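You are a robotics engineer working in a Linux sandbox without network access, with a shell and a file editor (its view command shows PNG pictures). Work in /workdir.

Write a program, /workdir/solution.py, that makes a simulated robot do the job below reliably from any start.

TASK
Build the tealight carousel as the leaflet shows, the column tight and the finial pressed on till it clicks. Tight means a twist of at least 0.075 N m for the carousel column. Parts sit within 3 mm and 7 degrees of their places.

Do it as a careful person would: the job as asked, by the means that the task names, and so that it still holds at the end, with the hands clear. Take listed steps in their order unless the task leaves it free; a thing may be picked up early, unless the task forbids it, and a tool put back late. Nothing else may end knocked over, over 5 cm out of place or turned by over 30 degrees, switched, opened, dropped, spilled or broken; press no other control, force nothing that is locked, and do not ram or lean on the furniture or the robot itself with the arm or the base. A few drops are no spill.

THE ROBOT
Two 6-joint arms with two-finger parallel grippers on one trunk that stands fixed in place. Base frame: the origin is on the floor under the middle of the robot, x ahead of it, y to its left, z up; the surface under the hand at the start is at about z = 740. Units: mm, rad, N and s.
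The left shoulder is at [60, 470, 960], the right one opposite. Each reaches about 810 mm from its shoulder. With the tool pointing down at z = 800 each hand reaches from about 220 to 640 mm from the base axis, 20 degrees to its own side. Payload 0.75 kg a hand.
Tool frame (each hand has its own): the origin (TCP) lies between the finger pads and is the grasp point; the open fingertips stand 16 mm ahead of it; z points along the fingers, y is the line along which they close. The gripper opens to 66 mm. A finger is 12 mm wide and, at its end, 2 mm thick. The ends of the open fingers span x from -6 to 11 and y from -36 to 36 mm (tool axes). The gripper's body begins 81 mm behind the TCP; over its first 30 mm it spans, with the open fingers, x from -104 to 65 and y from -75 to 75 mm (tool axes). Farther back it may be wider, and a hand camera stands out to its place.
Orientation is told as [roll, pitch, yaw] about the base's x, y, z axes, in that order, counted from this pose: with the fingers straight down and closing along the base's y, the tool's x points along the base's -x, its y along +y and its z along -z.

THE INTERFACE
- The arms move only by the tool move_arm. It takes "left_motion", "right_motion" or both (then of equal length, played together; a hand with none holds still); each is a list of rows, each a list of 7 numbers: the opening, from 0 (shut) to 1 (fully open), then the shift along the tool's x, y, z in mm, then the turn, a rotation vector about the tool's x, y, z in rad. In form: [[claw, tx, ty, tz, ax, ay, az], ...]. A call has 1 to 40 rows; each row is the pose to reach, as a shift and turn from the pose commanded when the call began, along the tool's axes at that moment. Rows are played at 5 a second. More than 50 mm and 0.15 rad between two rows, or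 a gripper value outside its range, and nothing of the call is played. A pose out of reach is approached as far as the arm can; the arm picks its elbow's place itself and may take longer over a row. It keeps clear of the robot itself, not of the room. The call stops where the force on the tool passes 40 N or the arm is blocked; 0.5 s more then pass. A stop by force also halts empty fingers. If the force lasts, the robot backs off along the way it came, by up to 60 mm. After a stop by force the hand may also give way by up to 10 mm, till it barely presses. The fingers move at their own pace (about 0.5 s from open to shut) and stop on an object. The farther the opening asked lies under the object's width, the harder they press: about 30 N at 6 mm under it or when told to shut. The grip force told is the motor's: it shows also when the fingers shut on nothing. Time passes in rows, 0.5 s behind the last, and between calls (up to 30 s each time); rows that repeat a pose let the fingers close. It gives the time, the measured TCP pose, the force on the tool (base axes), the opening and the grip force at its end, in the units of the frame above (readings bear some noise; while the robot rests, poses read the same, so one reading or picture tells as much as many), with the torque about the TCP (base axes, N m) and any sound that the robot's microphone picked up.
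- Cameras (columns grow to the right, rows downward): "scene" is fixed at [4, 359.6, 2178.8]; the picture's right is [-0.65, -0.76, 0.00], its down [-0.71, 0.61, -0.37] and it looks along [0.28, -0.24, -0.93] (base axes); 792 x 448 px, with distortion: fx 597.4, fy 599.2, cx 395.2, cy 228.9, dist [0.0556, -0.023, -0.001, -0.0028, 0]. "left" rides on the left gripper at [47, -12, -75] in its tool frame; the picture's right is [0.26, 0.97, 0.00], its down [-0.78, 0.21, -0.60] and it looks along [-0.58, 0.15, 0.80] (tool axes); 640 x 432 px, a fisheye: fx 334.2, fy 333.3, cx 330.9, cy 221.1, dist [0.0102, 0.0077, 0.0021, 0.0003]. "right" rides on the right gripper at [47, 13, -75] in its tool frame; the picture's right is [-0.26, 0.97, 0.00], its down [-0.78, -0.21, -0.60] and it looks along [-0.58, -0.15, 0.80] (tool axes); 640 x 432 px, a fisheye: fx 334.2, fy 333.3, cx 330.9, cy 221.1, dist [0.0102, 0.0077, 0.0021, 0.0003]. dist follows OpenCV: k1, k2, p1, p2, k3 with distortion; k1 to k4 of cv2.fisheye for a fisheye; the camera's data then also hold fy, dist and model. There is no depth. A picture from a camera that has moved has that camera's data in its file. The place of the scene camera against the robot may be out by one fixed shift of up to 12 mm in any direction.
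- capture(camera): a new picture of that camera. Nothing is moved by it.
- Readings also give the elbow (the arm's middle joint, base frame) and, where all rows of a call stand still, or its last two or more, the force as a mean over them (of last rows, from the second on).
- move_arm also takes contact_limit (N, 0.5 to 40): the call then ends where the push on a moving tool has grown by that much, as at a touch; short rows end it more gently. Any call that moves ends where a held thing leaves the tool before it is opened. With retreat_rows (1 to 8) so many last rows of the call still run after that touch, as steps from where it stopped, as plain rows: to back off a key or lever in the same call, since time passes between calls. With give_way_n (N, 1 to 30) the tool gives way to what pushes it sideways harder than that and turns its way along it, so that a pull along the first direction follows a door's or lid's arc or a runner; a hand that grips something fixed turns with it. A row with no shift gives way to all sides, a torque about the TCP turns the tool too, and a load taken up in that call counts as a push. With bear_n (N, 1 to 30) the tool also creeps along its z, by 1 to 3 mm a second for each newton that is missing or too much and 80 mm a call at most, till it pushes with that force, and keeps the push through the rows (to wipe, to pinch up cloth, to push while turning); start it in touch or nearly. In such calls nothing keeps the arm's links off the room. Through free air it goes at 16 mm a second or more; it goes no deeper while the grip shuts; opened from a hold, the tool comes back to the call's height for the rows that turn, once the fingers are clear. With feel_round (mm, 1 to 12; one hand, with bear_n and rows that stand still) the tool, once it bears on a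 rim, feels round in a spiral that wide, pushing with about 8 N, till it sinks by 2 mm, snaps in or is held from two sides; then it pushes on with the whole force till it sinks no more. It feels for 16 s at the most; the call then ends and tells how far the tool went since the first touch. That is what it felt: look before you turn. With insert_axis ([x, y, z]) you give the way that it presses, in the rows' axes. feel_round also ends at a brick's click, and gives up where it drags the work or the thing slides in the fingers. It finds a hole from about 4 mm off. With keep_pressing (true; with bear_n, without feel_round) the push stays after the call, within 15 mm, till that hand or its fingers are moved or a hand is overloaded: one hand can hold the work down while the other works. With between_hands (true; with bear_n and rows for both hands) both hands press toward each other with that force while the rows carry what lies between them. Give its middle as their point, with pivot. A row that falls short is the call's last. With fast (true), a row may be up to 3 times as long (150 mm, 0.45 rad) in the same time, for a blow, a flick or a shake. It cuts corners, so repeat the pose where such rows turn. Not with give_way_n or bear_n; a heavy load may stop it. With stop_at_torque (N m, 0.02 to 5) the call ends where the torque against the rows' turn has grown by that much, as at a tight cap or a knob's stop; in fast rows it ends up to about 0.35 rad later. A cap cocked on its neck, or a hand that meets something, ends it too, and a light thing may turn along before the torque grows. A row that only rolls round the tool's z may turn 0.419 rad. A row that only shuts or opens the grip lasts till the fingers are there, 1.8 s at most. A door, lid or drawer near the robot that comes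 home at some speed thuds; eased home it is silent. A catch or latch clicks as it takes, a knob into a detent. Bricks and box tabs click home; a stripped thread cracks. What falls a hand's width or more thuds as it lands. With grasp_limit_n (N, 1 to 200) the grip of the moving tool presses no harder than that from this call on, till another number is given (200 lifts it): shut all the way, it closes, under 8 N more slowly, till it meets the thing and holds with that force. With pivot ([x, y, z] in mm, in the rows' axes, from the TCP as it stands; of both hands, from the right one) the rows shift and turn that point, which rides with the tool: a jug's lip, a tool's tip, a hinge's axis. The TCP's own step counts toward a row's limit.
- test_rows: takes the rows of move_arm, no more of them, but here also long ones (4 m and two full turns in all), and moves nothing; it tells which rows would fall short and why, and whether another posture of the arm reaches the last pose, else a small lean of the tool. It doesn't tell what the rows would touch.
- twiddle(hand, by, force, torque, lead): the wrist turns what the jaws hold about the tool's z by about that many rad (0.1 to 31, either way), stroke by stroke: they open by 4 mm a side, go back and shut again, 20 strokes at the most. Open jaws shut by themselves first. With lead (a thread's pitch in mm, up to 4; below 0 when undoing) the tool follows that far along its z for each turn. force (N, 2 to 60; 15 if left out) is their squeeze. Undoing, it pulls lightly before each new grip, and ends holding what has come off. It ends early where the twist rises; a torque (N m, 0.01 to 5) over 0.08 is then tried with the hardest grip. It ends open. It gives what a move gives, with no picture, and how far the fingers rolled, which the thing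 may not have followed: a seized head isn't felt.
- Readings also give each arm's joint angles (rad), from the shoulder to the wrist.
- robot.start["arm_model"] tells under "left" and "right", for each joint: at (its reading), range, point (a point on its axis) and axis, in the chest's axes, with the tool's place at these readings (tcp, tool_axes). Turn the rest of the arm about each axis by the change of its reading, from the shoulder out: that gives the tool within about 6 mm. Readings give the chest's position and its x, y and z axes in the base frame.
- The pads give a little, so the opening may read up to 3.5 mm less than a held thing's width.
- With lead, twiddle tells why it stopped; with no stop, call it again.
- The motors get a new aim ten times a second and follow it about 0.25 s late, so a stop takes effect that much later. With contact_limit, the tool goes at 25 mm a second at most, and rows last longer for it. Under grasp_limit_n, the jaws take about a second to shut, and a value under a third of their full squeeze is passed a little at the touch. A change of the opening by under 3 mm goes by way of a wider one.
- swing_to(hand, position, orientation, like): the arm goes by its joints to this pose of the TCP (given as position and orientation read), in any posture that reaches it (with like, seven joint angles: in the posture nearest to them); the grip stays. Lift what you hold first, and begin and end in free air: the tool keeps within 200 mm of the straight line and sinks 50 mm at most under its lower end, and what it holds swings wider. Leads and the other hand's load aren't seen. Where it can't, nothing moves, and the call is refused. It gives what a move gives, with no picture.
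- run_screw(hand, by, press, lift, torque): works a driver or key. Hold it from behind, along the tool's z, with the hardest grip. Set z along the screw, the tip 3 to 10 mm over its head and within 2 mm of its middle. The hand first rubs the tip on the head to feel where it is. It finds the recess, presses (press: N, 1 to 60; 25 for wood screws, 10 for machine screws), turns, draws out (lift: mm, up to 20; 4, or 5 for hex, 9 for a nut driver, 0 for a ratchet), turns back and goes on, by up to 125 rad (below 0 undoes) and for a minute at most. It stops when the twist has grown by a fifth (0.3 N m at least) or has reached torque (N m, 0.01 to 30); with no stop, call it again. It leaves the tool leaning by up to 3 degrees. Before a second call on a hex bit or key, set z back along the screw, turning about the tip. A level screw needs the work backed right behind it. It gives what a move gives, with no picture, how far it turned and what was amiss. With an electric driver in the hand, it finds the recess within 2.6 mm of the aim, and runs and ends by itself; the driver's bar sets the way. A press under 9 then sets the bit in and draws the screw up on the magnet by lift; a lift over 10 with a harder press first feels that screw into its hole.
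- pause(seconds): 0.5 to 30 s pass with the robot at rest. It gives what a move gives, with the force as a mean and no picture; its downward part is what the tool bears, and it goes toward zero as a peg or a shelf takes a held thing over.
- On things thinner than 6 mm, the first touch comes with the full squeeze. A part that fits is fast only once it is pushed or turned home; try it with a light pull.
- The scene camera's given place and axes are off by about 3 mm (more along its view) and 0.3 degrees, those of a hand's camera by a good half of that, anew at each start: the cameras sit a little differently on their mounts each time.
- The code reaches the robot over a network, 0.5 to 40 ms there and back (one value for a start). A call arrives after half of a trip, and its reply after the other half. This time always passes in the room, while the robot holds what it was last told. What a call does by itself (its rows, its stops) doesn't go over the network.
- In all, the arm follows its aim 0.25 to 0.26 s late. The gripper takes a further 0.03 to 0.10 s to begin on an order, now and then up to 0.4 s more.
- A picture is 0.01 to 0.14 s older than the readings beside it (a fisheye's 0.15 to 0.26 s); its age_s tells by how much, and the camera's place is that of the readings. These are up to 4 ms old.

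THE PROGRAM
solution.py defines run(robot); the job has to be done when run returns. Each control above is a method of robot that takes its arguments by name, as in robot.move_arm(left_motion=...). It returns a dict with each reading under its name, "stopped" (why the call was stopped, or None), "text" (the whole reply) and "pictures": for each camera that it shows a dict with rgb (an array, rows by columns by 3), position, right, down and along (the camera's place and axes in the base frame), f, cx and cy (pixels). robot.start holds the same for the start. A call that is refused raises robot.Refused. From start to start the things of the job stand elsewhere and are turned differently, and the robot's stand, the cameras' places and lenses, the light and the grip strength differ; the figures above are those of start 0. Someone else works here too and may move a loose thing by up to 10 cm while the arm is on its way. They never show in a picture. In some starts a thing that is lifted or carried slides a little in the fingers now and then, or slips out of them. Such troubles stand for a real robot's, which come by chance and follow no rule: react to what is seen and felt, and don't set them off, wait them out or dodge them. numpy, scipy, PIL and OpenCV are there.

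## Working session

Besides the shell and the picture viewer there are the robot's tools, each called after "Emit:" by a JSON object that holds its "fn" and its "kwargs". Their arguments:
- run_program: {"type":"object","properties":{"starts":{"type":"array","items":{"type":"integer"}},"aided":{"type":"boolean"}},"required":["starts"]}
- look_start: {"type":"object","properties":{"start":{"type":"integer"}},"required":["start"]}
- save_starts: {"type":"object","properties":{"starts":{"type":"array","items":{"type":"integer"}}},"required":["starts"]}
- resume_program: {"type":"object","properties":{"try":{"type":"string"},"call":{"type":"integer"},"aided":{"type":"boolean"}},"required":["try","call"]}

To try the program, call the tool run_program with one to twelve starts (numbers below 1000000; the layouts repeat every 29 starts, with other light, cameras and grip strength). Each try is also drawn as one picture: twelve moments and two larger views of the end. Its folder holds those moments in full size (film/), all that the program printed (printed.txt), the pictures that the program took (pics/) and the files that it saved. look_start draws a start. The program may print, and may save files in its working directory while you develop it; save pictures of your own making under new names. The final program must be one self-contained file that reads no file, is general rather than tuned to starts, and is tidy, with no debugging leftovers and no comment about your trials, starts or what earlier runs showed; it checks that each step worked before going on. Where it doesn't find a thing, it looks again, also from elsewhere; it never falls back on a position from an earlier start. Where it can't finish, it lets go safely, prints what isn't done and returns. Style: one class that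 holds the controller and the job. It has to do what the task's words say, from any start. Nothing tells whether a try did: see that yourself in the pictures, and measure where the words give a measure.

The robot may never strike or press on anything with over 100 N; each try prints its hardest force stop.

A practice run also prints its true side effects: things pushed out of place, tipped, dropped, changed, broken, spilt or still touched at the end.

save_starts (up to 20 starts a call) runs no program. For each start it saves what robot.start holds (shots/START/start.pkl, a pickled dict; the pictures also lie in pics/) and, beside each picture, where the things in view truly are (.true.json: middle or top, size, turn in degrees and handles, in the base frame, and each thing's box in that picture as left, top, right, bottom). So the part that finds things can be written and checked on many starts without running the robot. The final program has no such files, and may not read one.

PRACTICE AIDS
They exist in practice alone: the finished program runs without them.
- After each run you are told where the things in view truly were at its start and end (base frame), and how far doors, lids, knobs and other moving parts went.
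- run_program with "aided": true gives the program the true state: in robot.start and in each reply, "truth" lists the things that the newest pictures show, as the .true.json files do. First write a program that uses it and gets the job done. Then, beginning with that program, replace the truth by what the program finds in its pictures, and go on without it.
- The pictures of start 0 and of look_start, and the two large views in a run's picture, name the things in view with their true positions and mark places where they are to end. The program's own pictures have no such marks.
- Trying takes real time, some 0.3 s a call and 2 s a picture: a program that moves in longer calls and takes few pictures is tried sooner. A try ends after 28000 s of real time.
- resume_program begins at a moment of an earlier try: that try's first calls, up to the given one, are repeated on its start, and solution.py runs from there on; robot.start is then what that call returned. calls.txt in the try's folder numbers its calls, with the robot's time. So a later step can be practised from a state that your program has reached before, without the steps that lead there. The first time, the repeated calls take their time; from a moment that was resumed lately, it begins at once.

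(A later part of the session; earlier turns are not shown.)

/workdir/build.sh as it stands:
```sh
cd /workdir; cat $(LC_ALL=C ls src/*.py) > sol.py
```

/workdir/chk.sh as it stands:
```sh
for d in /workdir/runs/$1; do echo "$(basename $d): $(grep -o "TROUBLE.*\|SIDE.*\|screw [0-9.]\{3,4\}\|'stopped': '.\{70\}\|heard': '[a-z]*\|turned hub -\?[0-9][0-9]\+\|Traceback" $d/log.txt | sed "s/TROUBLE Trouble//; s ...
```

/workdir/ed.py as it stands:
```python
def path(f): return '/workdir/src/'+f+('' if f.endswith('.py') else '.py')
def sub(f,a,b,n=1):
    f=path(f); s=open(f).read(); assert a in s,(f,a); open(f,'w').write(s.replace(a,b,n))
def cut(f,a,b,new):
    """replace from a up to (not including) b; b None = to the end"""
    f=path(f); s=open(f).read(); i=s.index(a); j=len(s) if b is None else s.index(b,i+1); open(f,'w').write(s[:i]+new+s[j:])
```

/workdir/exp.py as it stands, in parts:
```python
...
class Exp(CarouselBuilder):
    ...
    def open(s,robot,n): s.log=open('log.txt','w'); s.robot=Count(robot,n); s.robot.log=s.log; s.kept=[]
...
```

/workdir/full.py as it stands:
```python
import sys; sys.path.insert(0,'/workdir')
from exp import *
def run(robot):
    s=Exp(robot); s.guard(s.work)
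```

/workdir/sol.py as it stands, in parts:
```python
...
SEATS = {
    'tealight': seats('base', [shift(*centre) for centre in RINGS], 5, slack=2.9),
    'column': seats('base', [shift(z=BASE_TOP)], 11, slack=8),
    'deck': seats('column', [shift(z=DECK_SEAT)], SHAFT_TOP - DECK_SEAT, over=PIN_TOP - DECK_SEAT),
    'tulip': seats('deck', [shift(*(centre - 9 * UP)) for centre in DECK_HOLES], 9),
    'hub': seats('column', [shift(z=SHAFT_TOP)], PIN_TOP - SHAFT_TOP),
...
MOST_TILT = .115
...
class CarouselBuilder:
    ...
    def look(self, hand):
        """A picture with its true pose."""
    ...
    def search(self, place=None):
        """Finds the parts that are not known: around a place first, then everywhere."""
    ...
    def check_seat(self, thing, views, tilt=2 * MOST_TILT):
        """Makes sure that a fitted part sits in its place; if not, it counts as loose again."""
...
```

```bash
cd /workdir && cat > t30.py <<'E'
import glob,re,numpy as np,collections
np.set_printoptions(precision=1,suppress=True,linewidth=200)
Z=collections.defaultdict(list); odd=[]; I=collections.defaultdict(list)
for d in sorted(glob.glob('runs/04[2356]_start*')):
    last=None
    for l in open(d+'/log.txt'):
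        m=re.search(r'pressed left (\S+)',l)
        if m: last=float(m[1])
        m=re.search(r'SEAT (\w+) \[(.*?)\] t(\S+)',l)
        if m and last is not None:
            v=[float(x) for x in m[2].split()]; Z[m[1]].append((last,v[2],float(m[3])))
            if m[1] not in('column','finial') and (last>2.3 or v[2]>1.6): odd.append((d[5:],l.split()[0],m[1],last,v[2],m[3]))
            last=None
        if 'INSPECT' in l:
            for k,t,n,z in re.findall(r'(\w\w):t(\d+),n(\d+),z(\S+?),',l):
                if int(t)>60: I[k].append(float(z))
for k,v in Z.items():
    v=np.array(v); print(k,len(v),'felt',np.percentile(v[:,0],[1,10,50,90,99]),'seen',np.percentile(v[:,1],[1,10,50,90,97,99]),'inspect',np.percentile(I[k[:2]] or [0],[1,10,50,90,97,99]))
for o in odd: print(*o)
E
python3 t30.py
```

```text
tealight 156 felt [-3.6 -0.3  0.6  1.1  1.4] seen [-5.4 -3.8 -2.2 -0.4  1.   1.5] inspect [-3.6 -2.4 -1.1  0.7  1.4  1.7]
column 39 felt [2.6 3.  3.4 3.8 4.1] seen [2.8 3.1 3.3 3.5 3.7 3.8] inspect [0. 0. 0. 0. 0. 0.]
deck 39 felt [-0.4 -0.1  0.3  0.7 21.2] seen [-0.6 -0.5 -0.2  0.   0.1  0.1] inspect [-0.5 -0.4 -0.1  0.3  0.5  0.8]
tulip 117 felt [-2.3 -1.3 -0.5  0.1  0.6] seen [-0.3  0.   0.4  0.8  1.2  1.2] inspect [-0.8 -0.4  0.2  0.8  1.2  1.3]
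hub 39 felt [-0.3 -0.1  0.1  0.4  0.6] seen [-0.2 -0.1  0.   0.2  0.3  0.3] inspect [-0.6 -0.4  0.   0.5  0.8  0.8]
vane 225 felt [-1.5 -0.8  0.   0.7  4.6] seen [-2.3 -1.5 -0.1  0.7  0.9  1.1] inspect [-0.7 -0.1  0.5  1.1  1.4  1.6]
finial 37 felt [0.3 0.5 1.  1.4 1.8] seen [-1.4 -0.9  0.4  0.9  1.   1.1] inspect [0.5 0.7 1.  1.3 1.7 1.8]
042_start1026 460/725s deck 15.6 0.1 0.91
042_start1027 545/801s vane 2.9 0.2 0.75
042_start1029 776/1189s vane 10.2 0.2 0.83
042_start1030 657/1017s vane 2.4 0.5 0.72
043_start1041 399/619s deck 2.9 -0.1 0.95
043_start1047 390/614s deck 24.7 -0.4 0.89
045_start1043 627/938s vane 3.2 -1.3 0.66
046_start2013 624/962s vane 2.7 -0.4 0.81
046_start2020 690/1039s vane 7.4 3.4 0.80
046_start2021 187/296s tealight 0.5 1.7 0.68
046_start2022 204/356s tealight 0.8 1.7 0.70
046_start2023 694/1016s vane 5.0 2.0 0.75
```

```bash
cd /workdir && python3 - <<'E'
from ed import sub,cut
sub('b4_reach','slack=2.3','slack=1.6')
sub('b4_reach','slack=2.9','slack=2.5')
sub('f_job','''self.check_seat(thing, [view], MOST_TILT + .02 * attempt)''','''self.check_seat(thing, [view], attempt)''')
sub('f_job','''    def check_seat(self, thing, views, tilt=2 * MOST_TILT):
        """Makes sure that a fitted part sits in its place; if not, it counts as loose again."""
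''','''    def check_seat(self, thing, views, leeway=6):
        """Makes sure that a fitted part sits in its place; if not, it counts as loose again.
        leeway allows for the errors of the views, from 0 for a close look."""
        slack, tilt = SEATS[thing.kind].slack + .1 * leeway, MOST_TILT + .02 * leeway
''')
sub('f_job','''off[2] < SEATS[thing.kind].slack and''','''off[2] < slack and''')
E
sh build.sh; awk 'length>116' sol.py; cp full.py solution.py
```

```text
(no output)
```

Emit:
{"fn": "run_program", "kwargs": {"starts": [2022,2024,2025,2026,2027,2028,2029,2030,2031,2032,2033,2035]}}

```text
start 2022: the program ran to its end; ended at 1476 s after 926 calls; force stops 0; side effects: none; picture: runs/047_start2022/film.png
truly, at the start (base frame, mm): beeswax tealight middle [270.0, 87.0, 754.0], turned 58.0 degrees; beeswax tealight middle [492.0, -212.0, 756.0], turned -42.0 degrees; beeswax tealight middle [370.0, 73.0, 756.0], turned 24.0 degrees; beeswax tealight middle [307.0, -317.0, 756.0], turned -57.0 degrees; carousel base middle [529.0, 16.0, 764.0], turned 89.0 degrees; green deck middle [435.0, 428.0, 757.0], turned 17.0 degrees; wooden tulip middle [603.0, -431.0, 759.0], turned 109.0 degrees; wooden tulip middle [650.0, -368.0, 759.0], turned 120.0 degrees; wooden tulip middle [604.0, -158.0, 767.0], turned -86.0 degrees; vane hub middle [748.0, -251.0, 750.0], turned 59.0 degrees; card vane middle [517.0, 291.0, 762.0], turned -10.0 degrees; card vane middle [405.0, 255.0, 769.0], turned 0.0 degrees; card vane middle [353.0, 173.0, 759.0], turned -18.0 degrees; card vane middle [405.0, -195.0, 769.0], turned 0.0 degrees; card vane middle [366.0, -437.0, 750.0], turned -157.0 degrees; card vane middle [493.0, -280.0,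 762.0], turned 2.0 degrees
truly, at the end (base frame, mm): beeswax tealight middle [405.0, 40.0, 778.0], turned -112.0 degrees; beeswax tealight middle [397.0, -49.0, 778.0], turned -120.0 degrees; beeswax tealight middle [315.0, 47.0, 778.0], turned 40.0 degrees; beeswax tealight middle [307.0, -42.0, 778.0], turned -18.0 degrees; carousel base middle [356.0, -1.0, 764.0], turned 85.0 degrees; green deck middle [356.0, -1.0, 827.0], turned -173.0 degrees; wooden tulip middle [329.0, -5.0, 837.0], turned 130.0 degrees; wooden tulip middle [372.0, -23.0, 837.0], turned -130.0 degrees; wooden tulip middle [366.0, 24.0, 837.0], turned -45.0 degrees; vane hub middle [356.0, -2.0, 870.0], turned 37.0 degrees; card vane middle [349.0, 58.0, 881.0], turned 97.0 degrees; card vane middle [404.0, 35.0, 881.0], turned 37.0 degrees; card vane middle [301.0, 22.0, 881.0], turned 157.0 degrees; card vane middle [363.0, -61.0, 881.0], turned -83.0 degrees; card vane middle [411.0, -25.0, 881.0], turned -23.0 degrees; card vane middle [308.0, -38.0, 881.0], turned -143.0 degrees
The carousel is built.
end 926 1476s cpu 261 {'base': 1, 'tealight': 4, 'column': 1, 'deck': 1, 'tulip': 3, 'hub': 1, 'vane': 6, 'finial': 1}

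start 2024: the program ran to its end; ended at 1465 s after 940 calls; force stops 0; side effects: none; picture: runs/047_start2024/film.png
truly, at the start (base frame, mm): beeswax tealight middle [282.0, 18.0, 756.0], turned -121.0 degrees; beeswax tealight middle [300.0, 239.0, 756.0], turned -162.0 degrees; beeswax tealight middle [330.0, -381.0, 756.0], turned 69.0 degrees; beeswax tealight middle [274.0, -156.0, 755.0], turned -58.0 degrees; carousel base middle [484.0, -50.0, 764.0], turned -90.0 degrees; green deck middle [451.0, 143.0, 761.0], turned -91.0 degrees; wooden tulip middle [522.0, -325.0, 767.0], turned -179.0 degrees; wooden tulip middle [621.0, -253.0, 767.0], turned 142.0 degrees; wooden tulip middle [417.0, -299.0, 767.0], turned -118.0 degrees; vane hub middle [508.0, -505.0, 750.0], turned 37.0 degrees; card vane middle [495.0, 317.0, 752.0], turned -100.0 degrees; card vane middle [313.0, 117.0, 757.0], turned 3.0 degrees; card vane middle [592.0, 268.0, 762.0], turned -165.0 degrees; card vane middle [321.0, -253.0, 762.0], turned -76.0 degrees; card vane middle [443.0, -193.0, 762.0], turned 36.0 degrees; card vane middle [663.0, -335.0, 747.0], turned -112.0 degrees
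truly, at the end (base frame, mm): beeswax tealight middle [306.0, -60.0, 778.0], turned -97.0 degrees; beeswax tealight middle [319.0, 29.0, 778.0], turned 135.0 degrees; beeswax tealight middle [395.0, -72.0, 778.0], turned -9.0 degrees; beeswax tealight middle [409.0, 16.0, 778.0], turned -153.0 degrees; carousel base middle [357.0, -22.0, 764.0], turned -99.0 degrees; green deck middle [357.0, -22.0, 827.0], turned 175.0 degrees; wooden tulip middle [372.0, 0.0, 837.0], turned 170.0 degrees; wooden tulip middle [368.0, -46.0, 837.0], turned -35.0 degrees; vane hub middle [357.0, -22.0, 870.0], turned 70.0 degrees; card vane middle [319.0, 24.0, 881.0], turned 130.0 degrees; card vane middle [378.0, 35.0, 881.0], turned 70.0 degrees; card vane middle [395.0, -68.0, 881.0], turned -50.0 degrees; card vane middle [298.0, -32.0, 881.0], turned -170.0 degrees; card vane middle [336.0, -78.0, 881.0], turned -110.0 degrees; card vane middle [416.0, -12.0, 881.0], turned 10.0 degrees; carousel column middle [357.0, -22.0, 830.0], turned -102.0 degrees
The carousel is built.
end 940 1465s cpu 229 {'base': 1, 'tealight': 4, 'column': 1, 'deck': 1, 'tulip': 3, 'hub': 1, 'vane': 6, 'finial': 1}

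start 2025: the program ran to its end; ended at 1419 s after 921 calls; force stops 0; side effects: none; picture: runs/047_start2025/film.png
truly, at the start (base frame, mm): beeswax tealight middle [343.0, -179.0, 756.0], turned 93.0 degrees; beeswax tealight middle [562.0, 152.0, 756.0], turned 82.0 degrees; beeswax tealight middle [374.0, -35.0, 756.0], turned -70.0 degrees; beeswax tealight middle [655.0, -189.0, 756.0], turned -178.0 degrees; carousel base middle [534.0, 0.0, 764.0], turned -90.0 degrees; green deck middle [467.0, 458.0, 753.0], turned 119.0 degrees; wooden tulip middle [715.0, -344.0, 759.0], turned 81.0 degrees; wooden tulip middle [699.0, -313.0, 759.0], turned -84.0 degrees; vane hub middle [547.0, -177.0, 758.0], turned 167.0 degrees; card vane middle [372.0, 204.0, 762.0], turned -94.0 degrees; card vane middle [604.0, 406.0, 751.0], turned -97.0 degrees; card vane middle [560.0, 278.0, 762.0], turned 52.0 degrees; card vane middle [455.0, -195.0, 769.0], turned 0.0 degrees; card vane middle [582.0, -320.0, 762.0], turned -88.0 degrees; card vane middle [362.0, -315.0, 761.0], turned -29.0 degrees; carousel column middle [619.0, 150.0, 808.0], turned -90.0 degrees
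truly, at the end (base frame, mm): beeswax tealight middle [359.0, -64.0, 778.0], turned 98.0 degrees; beeswax tealight middle [357.0, 25.0, 778.0], turned -45.0 degrees; beeswax tealight middle [449.0, -63.0, 778.0], turned -77.0 degrees; beeswax tealight middle [447.0, 27.0, 778.0], turned -165.0 degrees; carousel base middle [403.0, -19.0, 764.0], turned -89.0 degrees; green deck middle [402.0, -19.0, 827.0], turned -49.0 degrees; wooden tulip middle [376.0, -25.0, 837.0], turned -8.0 degrees; vane hub middle [402.0, -19.0, 870.0], turned 167.0 degrees; card vane middle [385.0, 39.0, 881.0], turned 107.0 degrees; card vane middle [461.0, -33.0, 881.0], turned -13.0 degrees; card vane middle [443.0, 25.0, 881.0], turned 47.0 degrees; card vane middle [419.0, -76.0, 881.0], turned -73.0 degrees; card vane middle [361.0, -62.0, 881.0], turned -133.0 degrees; card vane middle [344.0, -4.0, 881.0], turned 167.0 degrees; carousel column middle [403.0, -19.0, 830.0], turned -171.0 degrees; gold finial middle [403.0, -19.0, 896.0], turned 102.0 degrees
The carousel is built.
end 921 1419s cpu 195 {'base': 1, 'tealight': 4, 'column': 1, 'deck': 1, 'tulip': 3, 'hub': 1, 'vane': 6, 'finial': 1}

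start 2026: the program ran to its end; ended at 1496 s after 941 calls; force stops 0; side effects: none; picture: runs/047_start2026/film.png
truly, at the start (base frame, mm): beeswax tealight middle [309.0, -107.0, 756.0], turned 18.0 degrees; beeswax tealight middle [343.0, 107.0, 756.0], turned 9.0 degrees; beeswax tealight middle [315.0, -1.0, 756.0], turned 80.0 degrees; beeswax tealight middle [510.0, -280.0, 756.0], turned 176.0 degrees; carousel base middle [484.0, 0.0, 764.0], turned -90.0 degrees; green deck middle [487.0, 246.0, 761.0], turned 159.0 degrees; wooden tulip middle [335.0, -330.0, 767.0], turned 118.0 degrees; wooden tulip middle [620.0, -23.0, 767.0], turned -31.0 degrees; wooden tulip middle [640.0, -265.0, 759.0], turned -175.0 degrees; vane hub middle [491.0, -364.0, 758.0], turned -167.0 degrees; card vane middle [424.0, 398.0, 751.0], turned 144.0 degrees; card vane middle [307.0, 191.0, 760.0], turned 8.0 degrees; card vane middle [478.0, 129.0, 762.0], turned 177.0 degrees; card vane middle [290.0, -213.0, 753.0], turned -124.0 degrees; card vane middle [453.0, -192.0, 762.0], turned 68.0 degrees; card vane middle [629.0, -389.0, 751.0], turned -79.0 degrees
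truly, at the end (base frame, mm): beeswax tealight middle [317.0, -33.0, 778.0], turned 1.0 degrees; beeswax tealight middle [352.0, 50.0, 778.0], turned 40.0 degrees; beeswax tealight middle [436.0, 15.0, 778.0], turned 68.0 degrees; beeswax tealight middle [400.0, -69.0, 778.0], turned 81.0 degrees; carousel base middle [376.0, -9.0, 764.0], turned -113.0 degrees; green deck middle [376.0, -10.0, 827.0], turned 58.0 degrees; wooden tulip middle [389.0, -34.0, 837.0], turned -153.0 degrees; wooden tulip middle [390.0, 13.0, 837.0], turned -36.0 degrees; wooden tulip middle [349.0, -9.0, 837.0], turned 179.0 degrees; vane hub middle [376.0, -10.0, 870.0], turned -41.0 degrees; card vane middle [388.0, 49.0, 881.0], turned 79.0 degrees; card vane middle [421.0, -49.0, 881.0], turned -41.0 degrees; card vane middle [331.0, 30.0, 881.0], turned 139.0 degrees; card vane middle [319.0, -29.0, 881.0], turned -161.0 degrees; card vane middle [364.0, -68.0, 881.0], turned -101.0 degrees; card vane middle [433.0, 10.0, 881.0], turned 19.0 degrees
The carousel is built.
end 941 1496s cpu 225 {'base': 1, 'tealight': 4, 'column': 1, 'deck': 1, 'tulip': 3, 'hub': 1, 'vane': 6, 'finial': 1}

start 2027: the program ran to its end; ended at 1412 s after 912 calls; force stops 0; side effects: none; picture: runs/047_start2027/film.png
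truly, at the start (base frame, mm): beeswax tealight middle [496.0, -185.0, 756.0], turned -16.0 degrees; beeswax tealight middle [363.0, -79.0, 756.0], turned -89.0 degrees; beeswax tealight middle [318.0, 209.0, 754.0], turned -61.0 degrees; beeswax tealight middle [368.0, -378.0, 756.0], turned 96.0 degrees; carousel base middle [534.0, -50.0, 764.0], turned -90.0 degrees; green deck middle [683.0, 316.0, 760.0], turned -22.0 degrees; wooden tulip middle [703.0, -405.0, 759.0], turned -77.0 degrees; wooden tulip middle [607.0, -478.0, 759.0], turned 161.0 degrees; wooden tulip middle [598.0, -445.0, 759.0], turned 144.0 degrees; vane hub middle [553.0, -342.0, 758.0], turned -39.0 degrees; card vane middle [430.0, 339.0, 752.0], turned -170.0 degrees; card vane middle [421.0, 94.0, 762.0], turned 4.0 degrees; card vane middle [577.0, 392.0, 747.0], turned 61.0 degrees; card vane middle [604.0, -227.0, 762.0], turned 124.0 degrees; card vane middle [350.0, -270.0, 762.0], turned 74.0 degrees; card vane middle [470.0, -369.0, 762.0], turned -95.0 degrees
truly, at the end (base frame, mm): beeswax tealight middle [363.0, -39.0, 778.0], turned -178.0 degrees; beeswax tealight middle [365.0, 50.0, 778.0], turned -11.0 degrees; beeswax tealight middle [455.0, 50.0, 778.0], turned -170.0 degrees; carousel base middle [409.0, 5.0, 764.0], turned -91.0 degrees; green deck middle [409.0, 5.0, 827.0], turned -108.0 degrees; wooden tulip middle [391.0, 25.0, 837.0], turned 173.0 degrees; wooden tulip middle [400.0, -20.0, 837.0], turned -112.0 degrees; vane hub middle [409.0, 5.0, 870.0], turned -37.0 degrees; card vane middle [416.0, 65.0, 881.0], turned 83.0 degrees; card vane middle [457.0, -31.0, 881.0], turned -37.0 degrees; card vane middle [361.0, 41.0, 881.0], turned 143.0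 degrees; card vane middle [354.0, -18.0, 881.0], turned -157.0 degrees; card vane middle [402.0, -54.0, 881.0], turned -97.0 degrees; card vane middle [464.0, 29.0, 881.0], turned 23.0 degrees; carousel column middle [409.0, 5.0, 830.0], turned -89.0 degrees; gold finial middle [409.0, 5.0, 896.0], turned -62.0 degrees
The carousel is built.
end 912 1412s cpu 194 {'base': 1, 'tealight': 4, 'column': 1, 'deck': 1, 'tulip': 3, 'hub': 1, 'vane': 6, 'finial': 1}

start 2028: the program ran to its end; ended at 1326 s after 894 calls; force stops 0; side effects: none; picture: runs/047_start2028/film.png
truly, at the start (base frame, mm): beeswax tealight middle [284.0, 127.0, 756.0], turned 175.0 degrees; beeswax tealight middle [330.0, -27.0, 756.0], turned 123.0 degrees; beeswax tealight middle [311.0, -357.0, 756.0], turned -16.0 degrees; beeswax tealight middle [347.0, 80.0, 756.0], turned 157.0 degrees; carousel base middle [484.0, 0.0, 764.0], turned -90.0 degrees; green deck middle [468.0, 221.0, 761.0], turned 10.0 degrees; wooden tulip middle [667.0, -237.0, 759.0], turned 82.0 degrees; wooden tulip middle [617.0, -18.0, 767.0], turned 166.0 degrees; wooden tulip middle [519.0, -298.0, 767.0], turned -108.0 degrees; vane hub middle [598.0, -192.0, 758.0], turned -179.0 degrees; card vane middle [421.0, 410.0, 748.0], turned -2.0 degrees; card vane middle [556.0, 399.0, 751.0], turned -92.0 degrees; card vane middle [302.0, 286.0, 752.0], turned -6.0 degrees; card vane middle [286.0, -264.0, 758.0], turned 85.0 degrees; card vane middle [473.0, -137.0, 762.0], turned -35.0 degrees; card vane middle [433.0, -393.0, 751.0], turned -58.0 degrees
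truly, at the end (base frame, mm): beeswax tealight middle [430.0, -2.0, 778.0], turned -104.0 degrees; beeswax tealight middle [304.0, -10.0, 778.0], turned 54.0 degrees; beeswax tealight middle [372.0, -69.0, 778.0], turned -140.0 degrees; beeswax tealight middle [363.0, 58.0, 778.0], turned 109.0 degrees; carousel base middle [367.0, -6.0, 764.0], turned -131.0 degrees; green deck middle [367.0, -6.0, 827.0], turned -7.0 degrees; wooden tulip middle [357.0, 19.0, 837.0], turned 29.0 degrees; wooden tulip middle [394.0, -10.0, 837.0], turned -106.0 degrees; wooden tulip middle [350.0, -28.0, 837.0], turned -51.0 degrees; vane hub middle [367.0, -6.0, 870.0], turned -159.0 degrees; card vane middle [320.0, 31.0, 881.0], turned 141.0 degrees; card vane middle [423.0, 15.0, 881.0], turned 21.0 degrees; card vane middle [376.0, 53.0, 881.0], turned 81.0 degrees; card vane middle [413.0, -44.0, 881.0], turned -39.0 degrees; card vane middle [311.0, -28.0, 881.0], turned -159.0 degrees; card vane middle [358.0, -66.0, 881.0], turned -99.0 degrees
The carousel is built.
end 894 1326s cpu 180 {'base': 1, 'tealight': 4, 'column': 1, 'deck': 1, 'tulip': 3, 'hub': 1, 'vane': 6, 'finial': 1}

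start 2029: the program ran to its end; ended at 1248 s after 819 calls; force stops 0; side effects: none; picture: runs/047_start2029/film.png
truly, at the start (base frame, mm): beeswax tealight middle [603.0, -110.0, 756.0], turned -48.0 degrees; beeswax tealight middle [273.0, -99.0, 755.0], turned -141.0 degrees; beeswax tealight middle [280.0, -281.0, 756.0], turned -55.0 degrees; beeswax tealight middle [295.0, -196.0, 756.0], turned -125.0 degrees; carousel base middle [465.0, -86.0, 764.0], turned -6.0 degrees; green deck middle [557.0, 313.0, 758.0], turned -62.0 degrees; wooden tulip middle [318.0, -436.0, 767.0], turned 178.0 degrees; wooden tulip middle [638.0, -443.0, 759.0], turned 73.0 degrees; wooden tulip middle [412.0, -470.0, 767.0], turned 164.0 degrees; vane hub middle [483.0, -494.0, 757.0], turned -57.0 degrees; card vane middle [524.0, 144.0, 762.0], turned 155.0 degrees; card vane middle [430.0, 234.0, 762.0], turned 90.0 degrees; card vane middle [287.0, 148.0, 752.0], turned -74.0 degrees; card vane middle [533.0, -340.0, 757.0], turned -153.0 degrees; card vane middle [405.0, -355.0, 769.0], turned 0.0 degrees; card vane middle [405.0, -415.0, 769.0], turned 0.0 degrees
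truly, at the end (base frame, mm): beeswax tealight middle [412.0, 17.0, 778.0], turned -28.0 degrees; beeswax tealight middle [323.0, 32.0, 778.0], turned 118.0 degrees; beeswax tealight middle [398.0, -72.0, 778.0], turned -111.0 degrees; beeswax tealight middle [309.0, -57.0, 778.0], turned -130.0 degrees; carousel base middle [360.0, -21.0, 764.0], turned -9.0 degrees; green deck middle [361.0, -21.0, 827.0], turned 156.0 degrees; wooden tulip middle [382.0, -4.0, 837.0], turned -38.0 degrees; wooden tulip middle [364.0, -48.0, 837.0], turned 4.0 degrees; vane hub middle [361.0, -21.0, 870.0], turned 110.0 degrees; card vane middle [399.0, 25.0, 881.0], turned 50.0 degrees; card vane middle [420.0, -31.0, 881.0], turned -10.0 degrees; card vane middle [341.0, 36.0, 881.0], turned 110.0 degrees; card vane middle [322.0, -67.0, 881.0], turned -130.0 degrees; card vane middle [302.0, -10.0, 881.0], turned 170.0 degrees; card vane middle [381.0, -77.0, 881.0], turned -70.0 degrees; carousel column middle [360.0, -21.0, 830.0], turned -151.0 degrees
The carousel is built.
end 819 1248s cpu 153 {'base': 1, 'tealight': 4, 'column': 1, 'deck': 1, 'tulip': 3, 'hub': 1, 'vane': 6, 'finial': 1}

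start 2030: the program ran to its end; ended at 1279 s after 859 calls; force stops 0; side effects: none; picture: runs/047_start2030/film.png
truly, at the start (base frame, mm): beeswax tealight middle [293.0, 33.0, 756.0], turned 152.0 degrees; beeswax tealight middle [282.0, 170.0, 756.0], turned 135.0 degrees; beeswax tealight middle [322.0, -122.0, 756.0], turned -161.0 degrees; beeswax tealight middle [315.0, -302.0, 756.0], turned -165.0 degrees; carousel base middle [509.0, -19.0, 764.0], turned 175.0 degrees; green deck middle [293.0, 264.0, 761.0], turned -4.0 degrees; wooden tulip middle [527.0, -213.0, 767.0], turned -109.0 degrees; wooden tulip middle [299.0, -246.0, 767.0], turned 76.0 degrees; wooden tulip middle [312.0, -192.0, 767.0], turned -148.0 degrees; vane hub middle [564.0, -160.0, 758.0], turned -90.0 degrees; card vane middle [370.0, 420.0, 747.0], turned 138.0 degrees; card vane middle [405.0, 255.0, 769.0], turned 0.0 degrees; card vane middle [542.0, 413.0, 754.0], turned -13.0 degrees; card vane middle [456.0, -175.0, 762.0], turned -95.0 degrees; card vane middle [645.0, -360.0, 758.0], turned -86.0 degrees; card vane middle [517.0, -369.0, 752.0], turned -67.0 degrees
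truly, at the end (base frame, mm): beeswax tealight middle [326.0, 44.0, 778.0], turned 125.0 degrees; beeswax tealight middle [414.0, 25.0, 778.0], turned 33.0 degrees; beeswax tealight middle [396.0, -62.0, 778.0], turned -94.0 degrees; beeswax tealight middle [308.0, -44.0, 778.0], turned -127.0 degrees; carousel base middle [361.0, -9.0, 764.0], turned 168.0 degrees; green deck middle [361.0, -10.0, 827.0], turned 42.0 degrees; wooden tulip middle [335.0, -2.0, 837.0], turned -129.0 degrees; wooden tulip middle [381.0, 8.0, 837.0], turned 170.0 degrees; wooden tulip middle [366.0, -36.0, 837.0], turned 163.0 degrees; vane hub middle [361.0, -9.0, 870.0], turned -57.0 degrees; card vane middle [329.0, 41.0, 881.0], turned 123.0 degrees; card vane middle [389.0, 44.0, 881.0], turned 63.0 degrees; card vane middle [421.0, -7.0, 881.0], turned 3.0 degrees; card vane middle [334.0, -62.0, 881.0], turned -117.0 degrees; card vane middle [393.0, -60.0, 881.0], turned -57.0 degrees; card vane middle [301.0, -12.0, 881.0], turned -177.0 degrees
The carousel is built.
end 859 1279s cpu 172 {'base': 1, 'tealight': 4, 'column': 1, 'deck': 1, 'tulip': 3, 'hub': 1, 'vane': 6, 'finial': 1}

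start 2031: the program ran to its end; ended at 1386 s after 921 calls; force stops 0; side effects: none; picture: runs/047_start2031/film.png
truly, at the start (base frame, mm): beeswax tealight middle [390.0, -113.0, 756.0], turned 65.0 degrees; beeswax tealight middle [303.0, 347.0, 756.0], turned -65.0 degrees; beeswax tealight middle [534.0, -168.0, 756.0], turned -168.0 degrees; beeswax tealight middle [290.0, -100.0, 756.0], turned -22.0 degrees; carousel base middle [522.0, -5.0, 764.0], turned -178.0 degrees; green deck middle [312.0, 69.0, 761.0], turned 172.0 degrees; wooden tulip middle [340.0, -98.0, 767.0], turned -37.0 degrees; wooden tulip middle [347.0, -196.0, 767.0], turned 49.0 degrees; wooden tulip middle [620.0, -224.0, 767.0], turned -30.0 degrees; vane hub middle [300.0, -296.0, 758.0], turned 126.0 degrees; card vane middle [401.0, 360.0, 763.0], turned -143.0 degrees; card vane middle [419.0, 148.0, 762.0], turned -117.0 degrees; card vane middle [574.0, 241.0, 762.0], turned 15.0 degrees; card vane middle [417.0, -402.0, 751.0], turned -151.0 degrees; card vane middle [439.0, -211.0, 762.0], turned -2.0 degrees; card vane middle [582.0, -430.0, 747.0], turned -12.0 degrees
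truly, at the end (base frame, mm): beeswax tealight middle [322.0, -52.0, 778.0], turned 74.0 degrees; beeswax tealight middle [336.0, 38.0, 778.0], turned -177.0 degrees; beeswax tealight middle [425.0, 24.0, 778.0], turned -172.0 degrees; beeswax tealight middle [411.0, -66.0, 778.0], turned 52.0 degrees; carousel base middle [373.0, -14.0, 764.0], turned 171.0 degrees; green deck middle [373.0, -14.0, 827.0], turned -166.0 degrees; wooden tulip middle [347.0, -20.0, 837.0], turned -129.0 degrees; wooden tulip middle [381.0, 12.0, 837.0], turned 118.0 degrees; wooden tulip middle [392.0, -33.0, 837.0], turned 41.0 degrees; vane hub middle [373.0, -13.0, 870.0], turned 6.0 degrees; card vane middle [338.0, 35.0, 881.0], turned 126.0 degrees; card vane middle [397.0, 41.0, 881.0], turned 66.0 degrees; card vane middle [408.0, -62.0, 881.0], turned -54.0 degrees; card vane middle [314.0, -20.0, 881.0], turned -174.0 degrees; card vane middle [349.0, -68.0, 881.0], turned -114.0 degrees; card vane middle [433.0, -7.0, 881.0], turned 6.0 degrees
The carousel is built.
end 921 1386s cpu 185 {'base': 1, 'tealight': 4, 'column': 1, 'deck': 1, 'tulip': 3, 'hub': 1, 'vane': 6, 'finial': 1}

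start 2032: the program ran to its end; ended at 1334 s after 898 calls; force stops 0; side effects: none; picture: runs/047_start2032/film.png
truly, at the start (base frame, mm): beeswax tealight middle [393.0, 52.0, 756.0], turned -164.0 degrees; beeswax tealight middle [325.0, 254.0, 755.0], turned 124.0 degrees; beeswax tealight middle [344.0, 177.0, 756.0], turned -85.0 degrees; beeswax tealight middle [560.0, -256.0, 756.0], turned 123.0 degrees; carousel base middle [535.0, -2.0, 764.0], turned -90.0 degrees; green deck middle [632.0, 403.0, 759.0], turned 40.0 degrees; wooden tulip middle [474.0, -366.0, 767.0], turned -51.0 degrees; wooden tulip middle [567.0, -306.0, 767.0], turned 28.0 degrees; wooden tulip middle [375.0, -379.0, 767.0], turned -139.0 degrees; vane hub middle [554.0, -147.0, 758.0], turned -177.0 degrees; card vane middle [455.0, 313.0, 769.0], turned 0.0 degrees; card vane middle [466.0, 183.0, 762.0], turned 71.0 degrees; card vane middle [512.0, 377.0, 755.0], turned 168.0 degrees; card vane middle [369.0, -189.0, 760.0], turned -53.0 degrees; card vane middle [578.0, -412.0, 751.0], turned 48.0 degrees; card vane middle [376.0, -53.0, 762.0], turned 104.0 degrees
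truly, at the end (base frame, mm): beeswax tealight middle [455.0, 30.0, 778.0], turned -166.0 degrees; beeswax tealight middle [454.0, -59.0, 778.0], turned -115.0 degrees; beeswax tealight middle [365.0, 32.0, 778.0], turned 1.0 degrees; beeswax tealight middle [363.0, -58.0, 778.0], turned -129.0 degrees; carousel base middle [409.0, -13.0, 764.0], turned -91.0 degrees; green deck middle [408.0, -13.0, 827.0], turned -86.0 degrees; wooden tulip middle [409.0, -40.0, 837.0], turned 84.0 degrees; wooden tulip middle [383.0, -2.0, 837.0], turned -7.0 degrees; vane hub middle [408.0, -14.0, 870.0], turned -132.0 degrees; card vane middle [390.0, 44.0, 881.0], turned 108.0 degrees; card vane middle [350.0, -1.0, 881.0], turned 168.0 degrees; card vane middle [467.0, -27.0, 881.0], turned -12.0 degrees; card vane middle [368.0, -58.0, 881.0], turned -132.0 degrees; card vane middle [426.0, -71.0, 881.0], turned -72.0 degrees; card vane middle [449.0, 31.0, 881.0], turned 48.0 degrees; carousel column middle [409.0, -13.0, 830.0], turned -172.0 degrees
The carousel is built.
end 898 1334s cpu 148 {'base': 1, 'tealight': 4, 'column': 1, 'deck': 1, 'tulip': 3, 'hub': 1, 'vane': 6, 'finial': 1}

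start 2033: the program ran to its end; ended at 1463 s after 935 calls; force stops 0; side effects: none; picture: runs/047_start2033/film.png
truly, at the start (base frame, mm): beeswax tealight middle [354.0, -161.0, 756.0], turned -85.0 degrees; beeswax tealight middle [301.0, -86.0, 756.0], turned 84.0 degrees; beeswax tealight middle [299.0, -296.0, 756.0], turned -149.0 degrees; beeswax tealight middle [292.0, -158.0, 756.0], turned -123.0 degrees; carousel base middle [489.0, -117.0, 764.0], turned 8.0 degrees; green deck middle [646.0, 179.0, 759.0], turned 53.0 degrees; wooden tulip middle [513.0, -245.0, 767.0], turned -87.0 degrees; wooden tulip middle [541.0, -311.0, 767.0], turned 55.0 degrees; wooden tulip middle [367.0, -478.0, 767.0], turned 168.0 degrees; vane hub middle [616.0, -405.0, 758.0], turned 169.0 degrees; card vane middle [306.0, 126.0, 752.0], turned -23.0 degrees; card vane middle [412.0, 113.0, 765.0], turned 107.0 degrees; card vane middle [354.0, 305.0, 751.0], turned 34.0 degrees; card vane middle [426.0, -339.0, 760.0], turned 95.0 degrees; card vane middle [511.0, -517.0, 747.0], turned 172.0 degrees; card vane middle [338.0, -406.0, 755.0], turned -105.0 degrees
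truly, at the end (base frame, mm): beeswax tealight middle [307.0, -79.0, 778.0], turned -103.0 degrees; beeswax tealight middle [398.0, -75.0, 778.0], turned -4.0 degrees; beeswax tealight middle [394.0, 16.0, 778.0], turned -43.0 degrees; beeswax tealight middle [303.0, 11.0, 778.0], turned -22.0 degrees; carousel base middle [350.0, -32.0, 764.0], turned 2.0 degrees; green deck middle [350.0, -32.0, 827.0], turned -15.0 degrees; wooden tulip middle [331.0, -52.0, 837.0], turned -67.0 degrees; wooden tulip middle [376.0, -39.0, 837.0], turned -155.0 degrees; wooden tulip middle [343.0, -6.0, 837.0], turned 94.0 degrees; vane hub middle [350.0, -32.0, 870.0], turned -168.0 degrees; card vane middle [389.0, -77.0, 881.0], turned -48.0 degrees; card vane middle [310.0, 13.0, 881.0], turned 132.0 degrees; card vane middle [368.0, 25.0, 881.0], turned 72.0 degrees; card vane middle [331.0, -89.0, 881.0], turned -108.0 degrees; card vane middle [291.0, -44.0, 881.0], turned -168.0 degrees; card vane middle [408.0, -20.0, 881.0], turned 12.0 degrees
The carousel is built.
end 935 1463s cpu 187 {'base': 1, 'tealight': 4, 'column': 1, 'deck': 1, 'tulip': 3, 'hub': 1, 'vane': 6, 'finial': 1}

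start 2035: the program ran to its end; ended at 1399 s after 932 calls; force stops 0; side effects: none; picture: runs/047_start2035/film.png
truly, at the start (base frame, mm): beeswax tealight middle [317.0, 48.0, 753.0], turned -4.0 degrees; beeswax tealight middle [323.0, 203.0, 755.0], turned -71.0 degrees; beeswax tealight middle [374.0, -85.0, 756.0], turned -70.0 degrees; beeswax tealight middle [569.0, -291.0, 756.0], turned 59.0 degrees; carousel base middle [515.0, -25.0, 764.0], turned -84.0 degrees; green deck middle [569.0, 392.0, 753.0], turned 142.0 degrees; wooden tulip middle [601.0, -444.0, 759.0], turned -85.0 degrees; wooden tulip middle [549.0, -204.0, 767.0], turned -118.0 degrees; wooden tulip middle [676.0, -377.0, 767.0], turned -35.0 degrees; vane hub middle [531.0, -496.0, 750.0], turned -9.0 degrees; card vane middle [508.0, 233.0, 762.0], turned 1.0 degrees; card vane middle [393.0, 347.0, 758.0], turned 11.0 degrees; card vane middle [455.0, 145.0, 769.0], turned 0.0 degrees; card vane middle [460.0, -204.0, 762.0], turned 24.0 degrees; card vane middle [455.0, -305.0, 769.0], turned 0.0 degrees; card vane middle [427.0, -416.0, 755.0], turned 57.0 degrees
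truly, at the end (base frame, mm): beeswax tealight middle [361.0, 30.0, 778.0], turned -72.0 degrees; beeswax tealight middle [451.0, 35.0, 778.0], turned 144.0 degrees; beeswax tealight middle [366.0, -58.0, 778.0], turned -33.0 degrees; beeswax tealight middle [455.0, -54.0, 778.0], turned 83.0 degrees; carousel base middle [408.0, -12.0, 764.0], turned -87.0 degrees; green deck middle [408.0, -13.0, 827.0], turned 122.0 degrees; wooden tulip middle [395.0, -37.0, 837.0], turned -24.0 degrees; wooden tulip middle [394.0, 11.0, 837.0], turned -66.0 degrees; vane hub middle [408.0, -12.0, 870.0], turned 85.0 degrees; card vane middle [413.0, 48.0, 881.0], turned 85.0 degrees; card vane middle [457.0, -46.0, 881.0], turned -35.0 degrees; card vane middle [359.0, 23.0, 881.0], turned 145.0 degrees; card vane middle [354.0, -37.0, 881.0], turned -155.0 degrees; card vane middle [462.0, 14.0, 881.0], turned 25.0 degrees; card vane middle [403.0, -71.0, 881.0], turned -95.0 degrees; carousel column middle [408.0, -12.0, 830.0], turned -140.0 degrees
The carousel is built.
end 932 1399s cpu 205 {'base': 1, 'tealight': 4, 'column': 1, 'deck': 1, 'tulip': 3, 'hub': 1, 'vane': 6, 'finial': 1}
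```

```bash
cd /workdir && cp good_044.py solution.py; sh chk.sh '047*'; grep -h "SWING" runs/047*/log.txt | cut -c1-220 | head; cat runs/047*/swing.txt | python3 -c "
import sys,numpy as np
np.set_printoptions(precision=1,suppress=True,linewidth=200)
A=np.array([[float(x) for i,x in enumerate(l.split()) if i!=1] for l in sys.stdin]); A=A[A[:,0]>3]
print(len(A),'time',np.percentile(A[:,1],[0,50,90,99,100]),'shift',np.percentile(np.linalg.norm(A[:,2:5],axis=1),[50,90,99,100]),'turn',np.percentile(np.linalg.norm(A[:,5:8],axis=1),[50,90,99,100]))
print(A[np.argsort(-np.linalg.norm(A[:,2:5],axis=1))[:6]]); print(A[np.argsort(-A[:,1])[:4]])
"
```

```text
047_start2022: ('the tealight is no longer there');screw 0.30;('the fingers do not get round the vane');('the fingers do not get round the vane');('the vane is no longer there');snap;
047_start2024: screw 0.25;snap;
047_start2025: screw 0.23;snap;
047_start2026: ('the base is no longer there');screw 0.35;('the vane is no longer there');snap;
047_start2027: screw 0.29;snap;
047_start2028: screw 0.37;snap;
047_start2029: screw 0.38;snap;
047_start2030: screw 0.36;snap;
047_start2031: screw 0.57;snap;
047_start2032: ('the tealight is no longer there');screw 0.26;snap;
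047_start2033: screw 0.38;('the vane is no longer there');snap;
047_start2035: screw 0.32;('the vane has moved');snap;
1111 time [0.6 0.7 0.8 0.8 0.8] shift [0.2 1.1 3.2 5.2] turn [0.1 0.2 0.5 0.7]
[[797.    0.7   0.1  -0.5   5.2  -0.2  -0.2   0.    0.3  -4.3  -3.7  -2.5   8.5   1.9   0.7]
 [550.    0.7   1.8   2.8   3.9   0.5  -0.3  -0.1  -0.1 -13.6   5.6  -1.8   1.5   7.3   0.9]
 [683.    0.8   1.   -1.2   4.7  -0.2  -0.3  -0.1   0.4  -6.8   4.5   1.5   2.1   0.8   0.9]
 [540.    0.8   0.9   1.    4.5   0.2  -0.3  -0.2   3.2  -0.5  -2.    0.8   6.    0.8   0.8]
 [745.    0.8   0.8  -1.5   4.1  -0.2  -0.2   0.3  -1.5  -6.9  -3.9   2.1   8.6   3.6   0.9]
 [172.    0.7   2.7  -1.    3.3  -0.1  -0.3   0.   -1.7 -10.4   6.    2.1   1.4  -3.7   1.6]]
[[30.   0.8  0.1  0.   0.1 -0.  -0.   0.   1.1 -4.3  2.9  2.   1.8  0.3  1.4]
 [34.   0.8  0.   0.1  0.  -0.  -0.  -0.  -0.2  1.4 -2.7 -1.2  0.2 -1.4  1.4]
 [37.   0.8 -0.1  0.  -0.   0.   0.   0.   0.5  4.  -3.7 -0.   0.7 -0.1  1.6]
 [49.   0.8  0.   0.   0.   0.   0.   0.   2.7 -1.9  2.4 -1.4  3.4  7.   1.1]]
```

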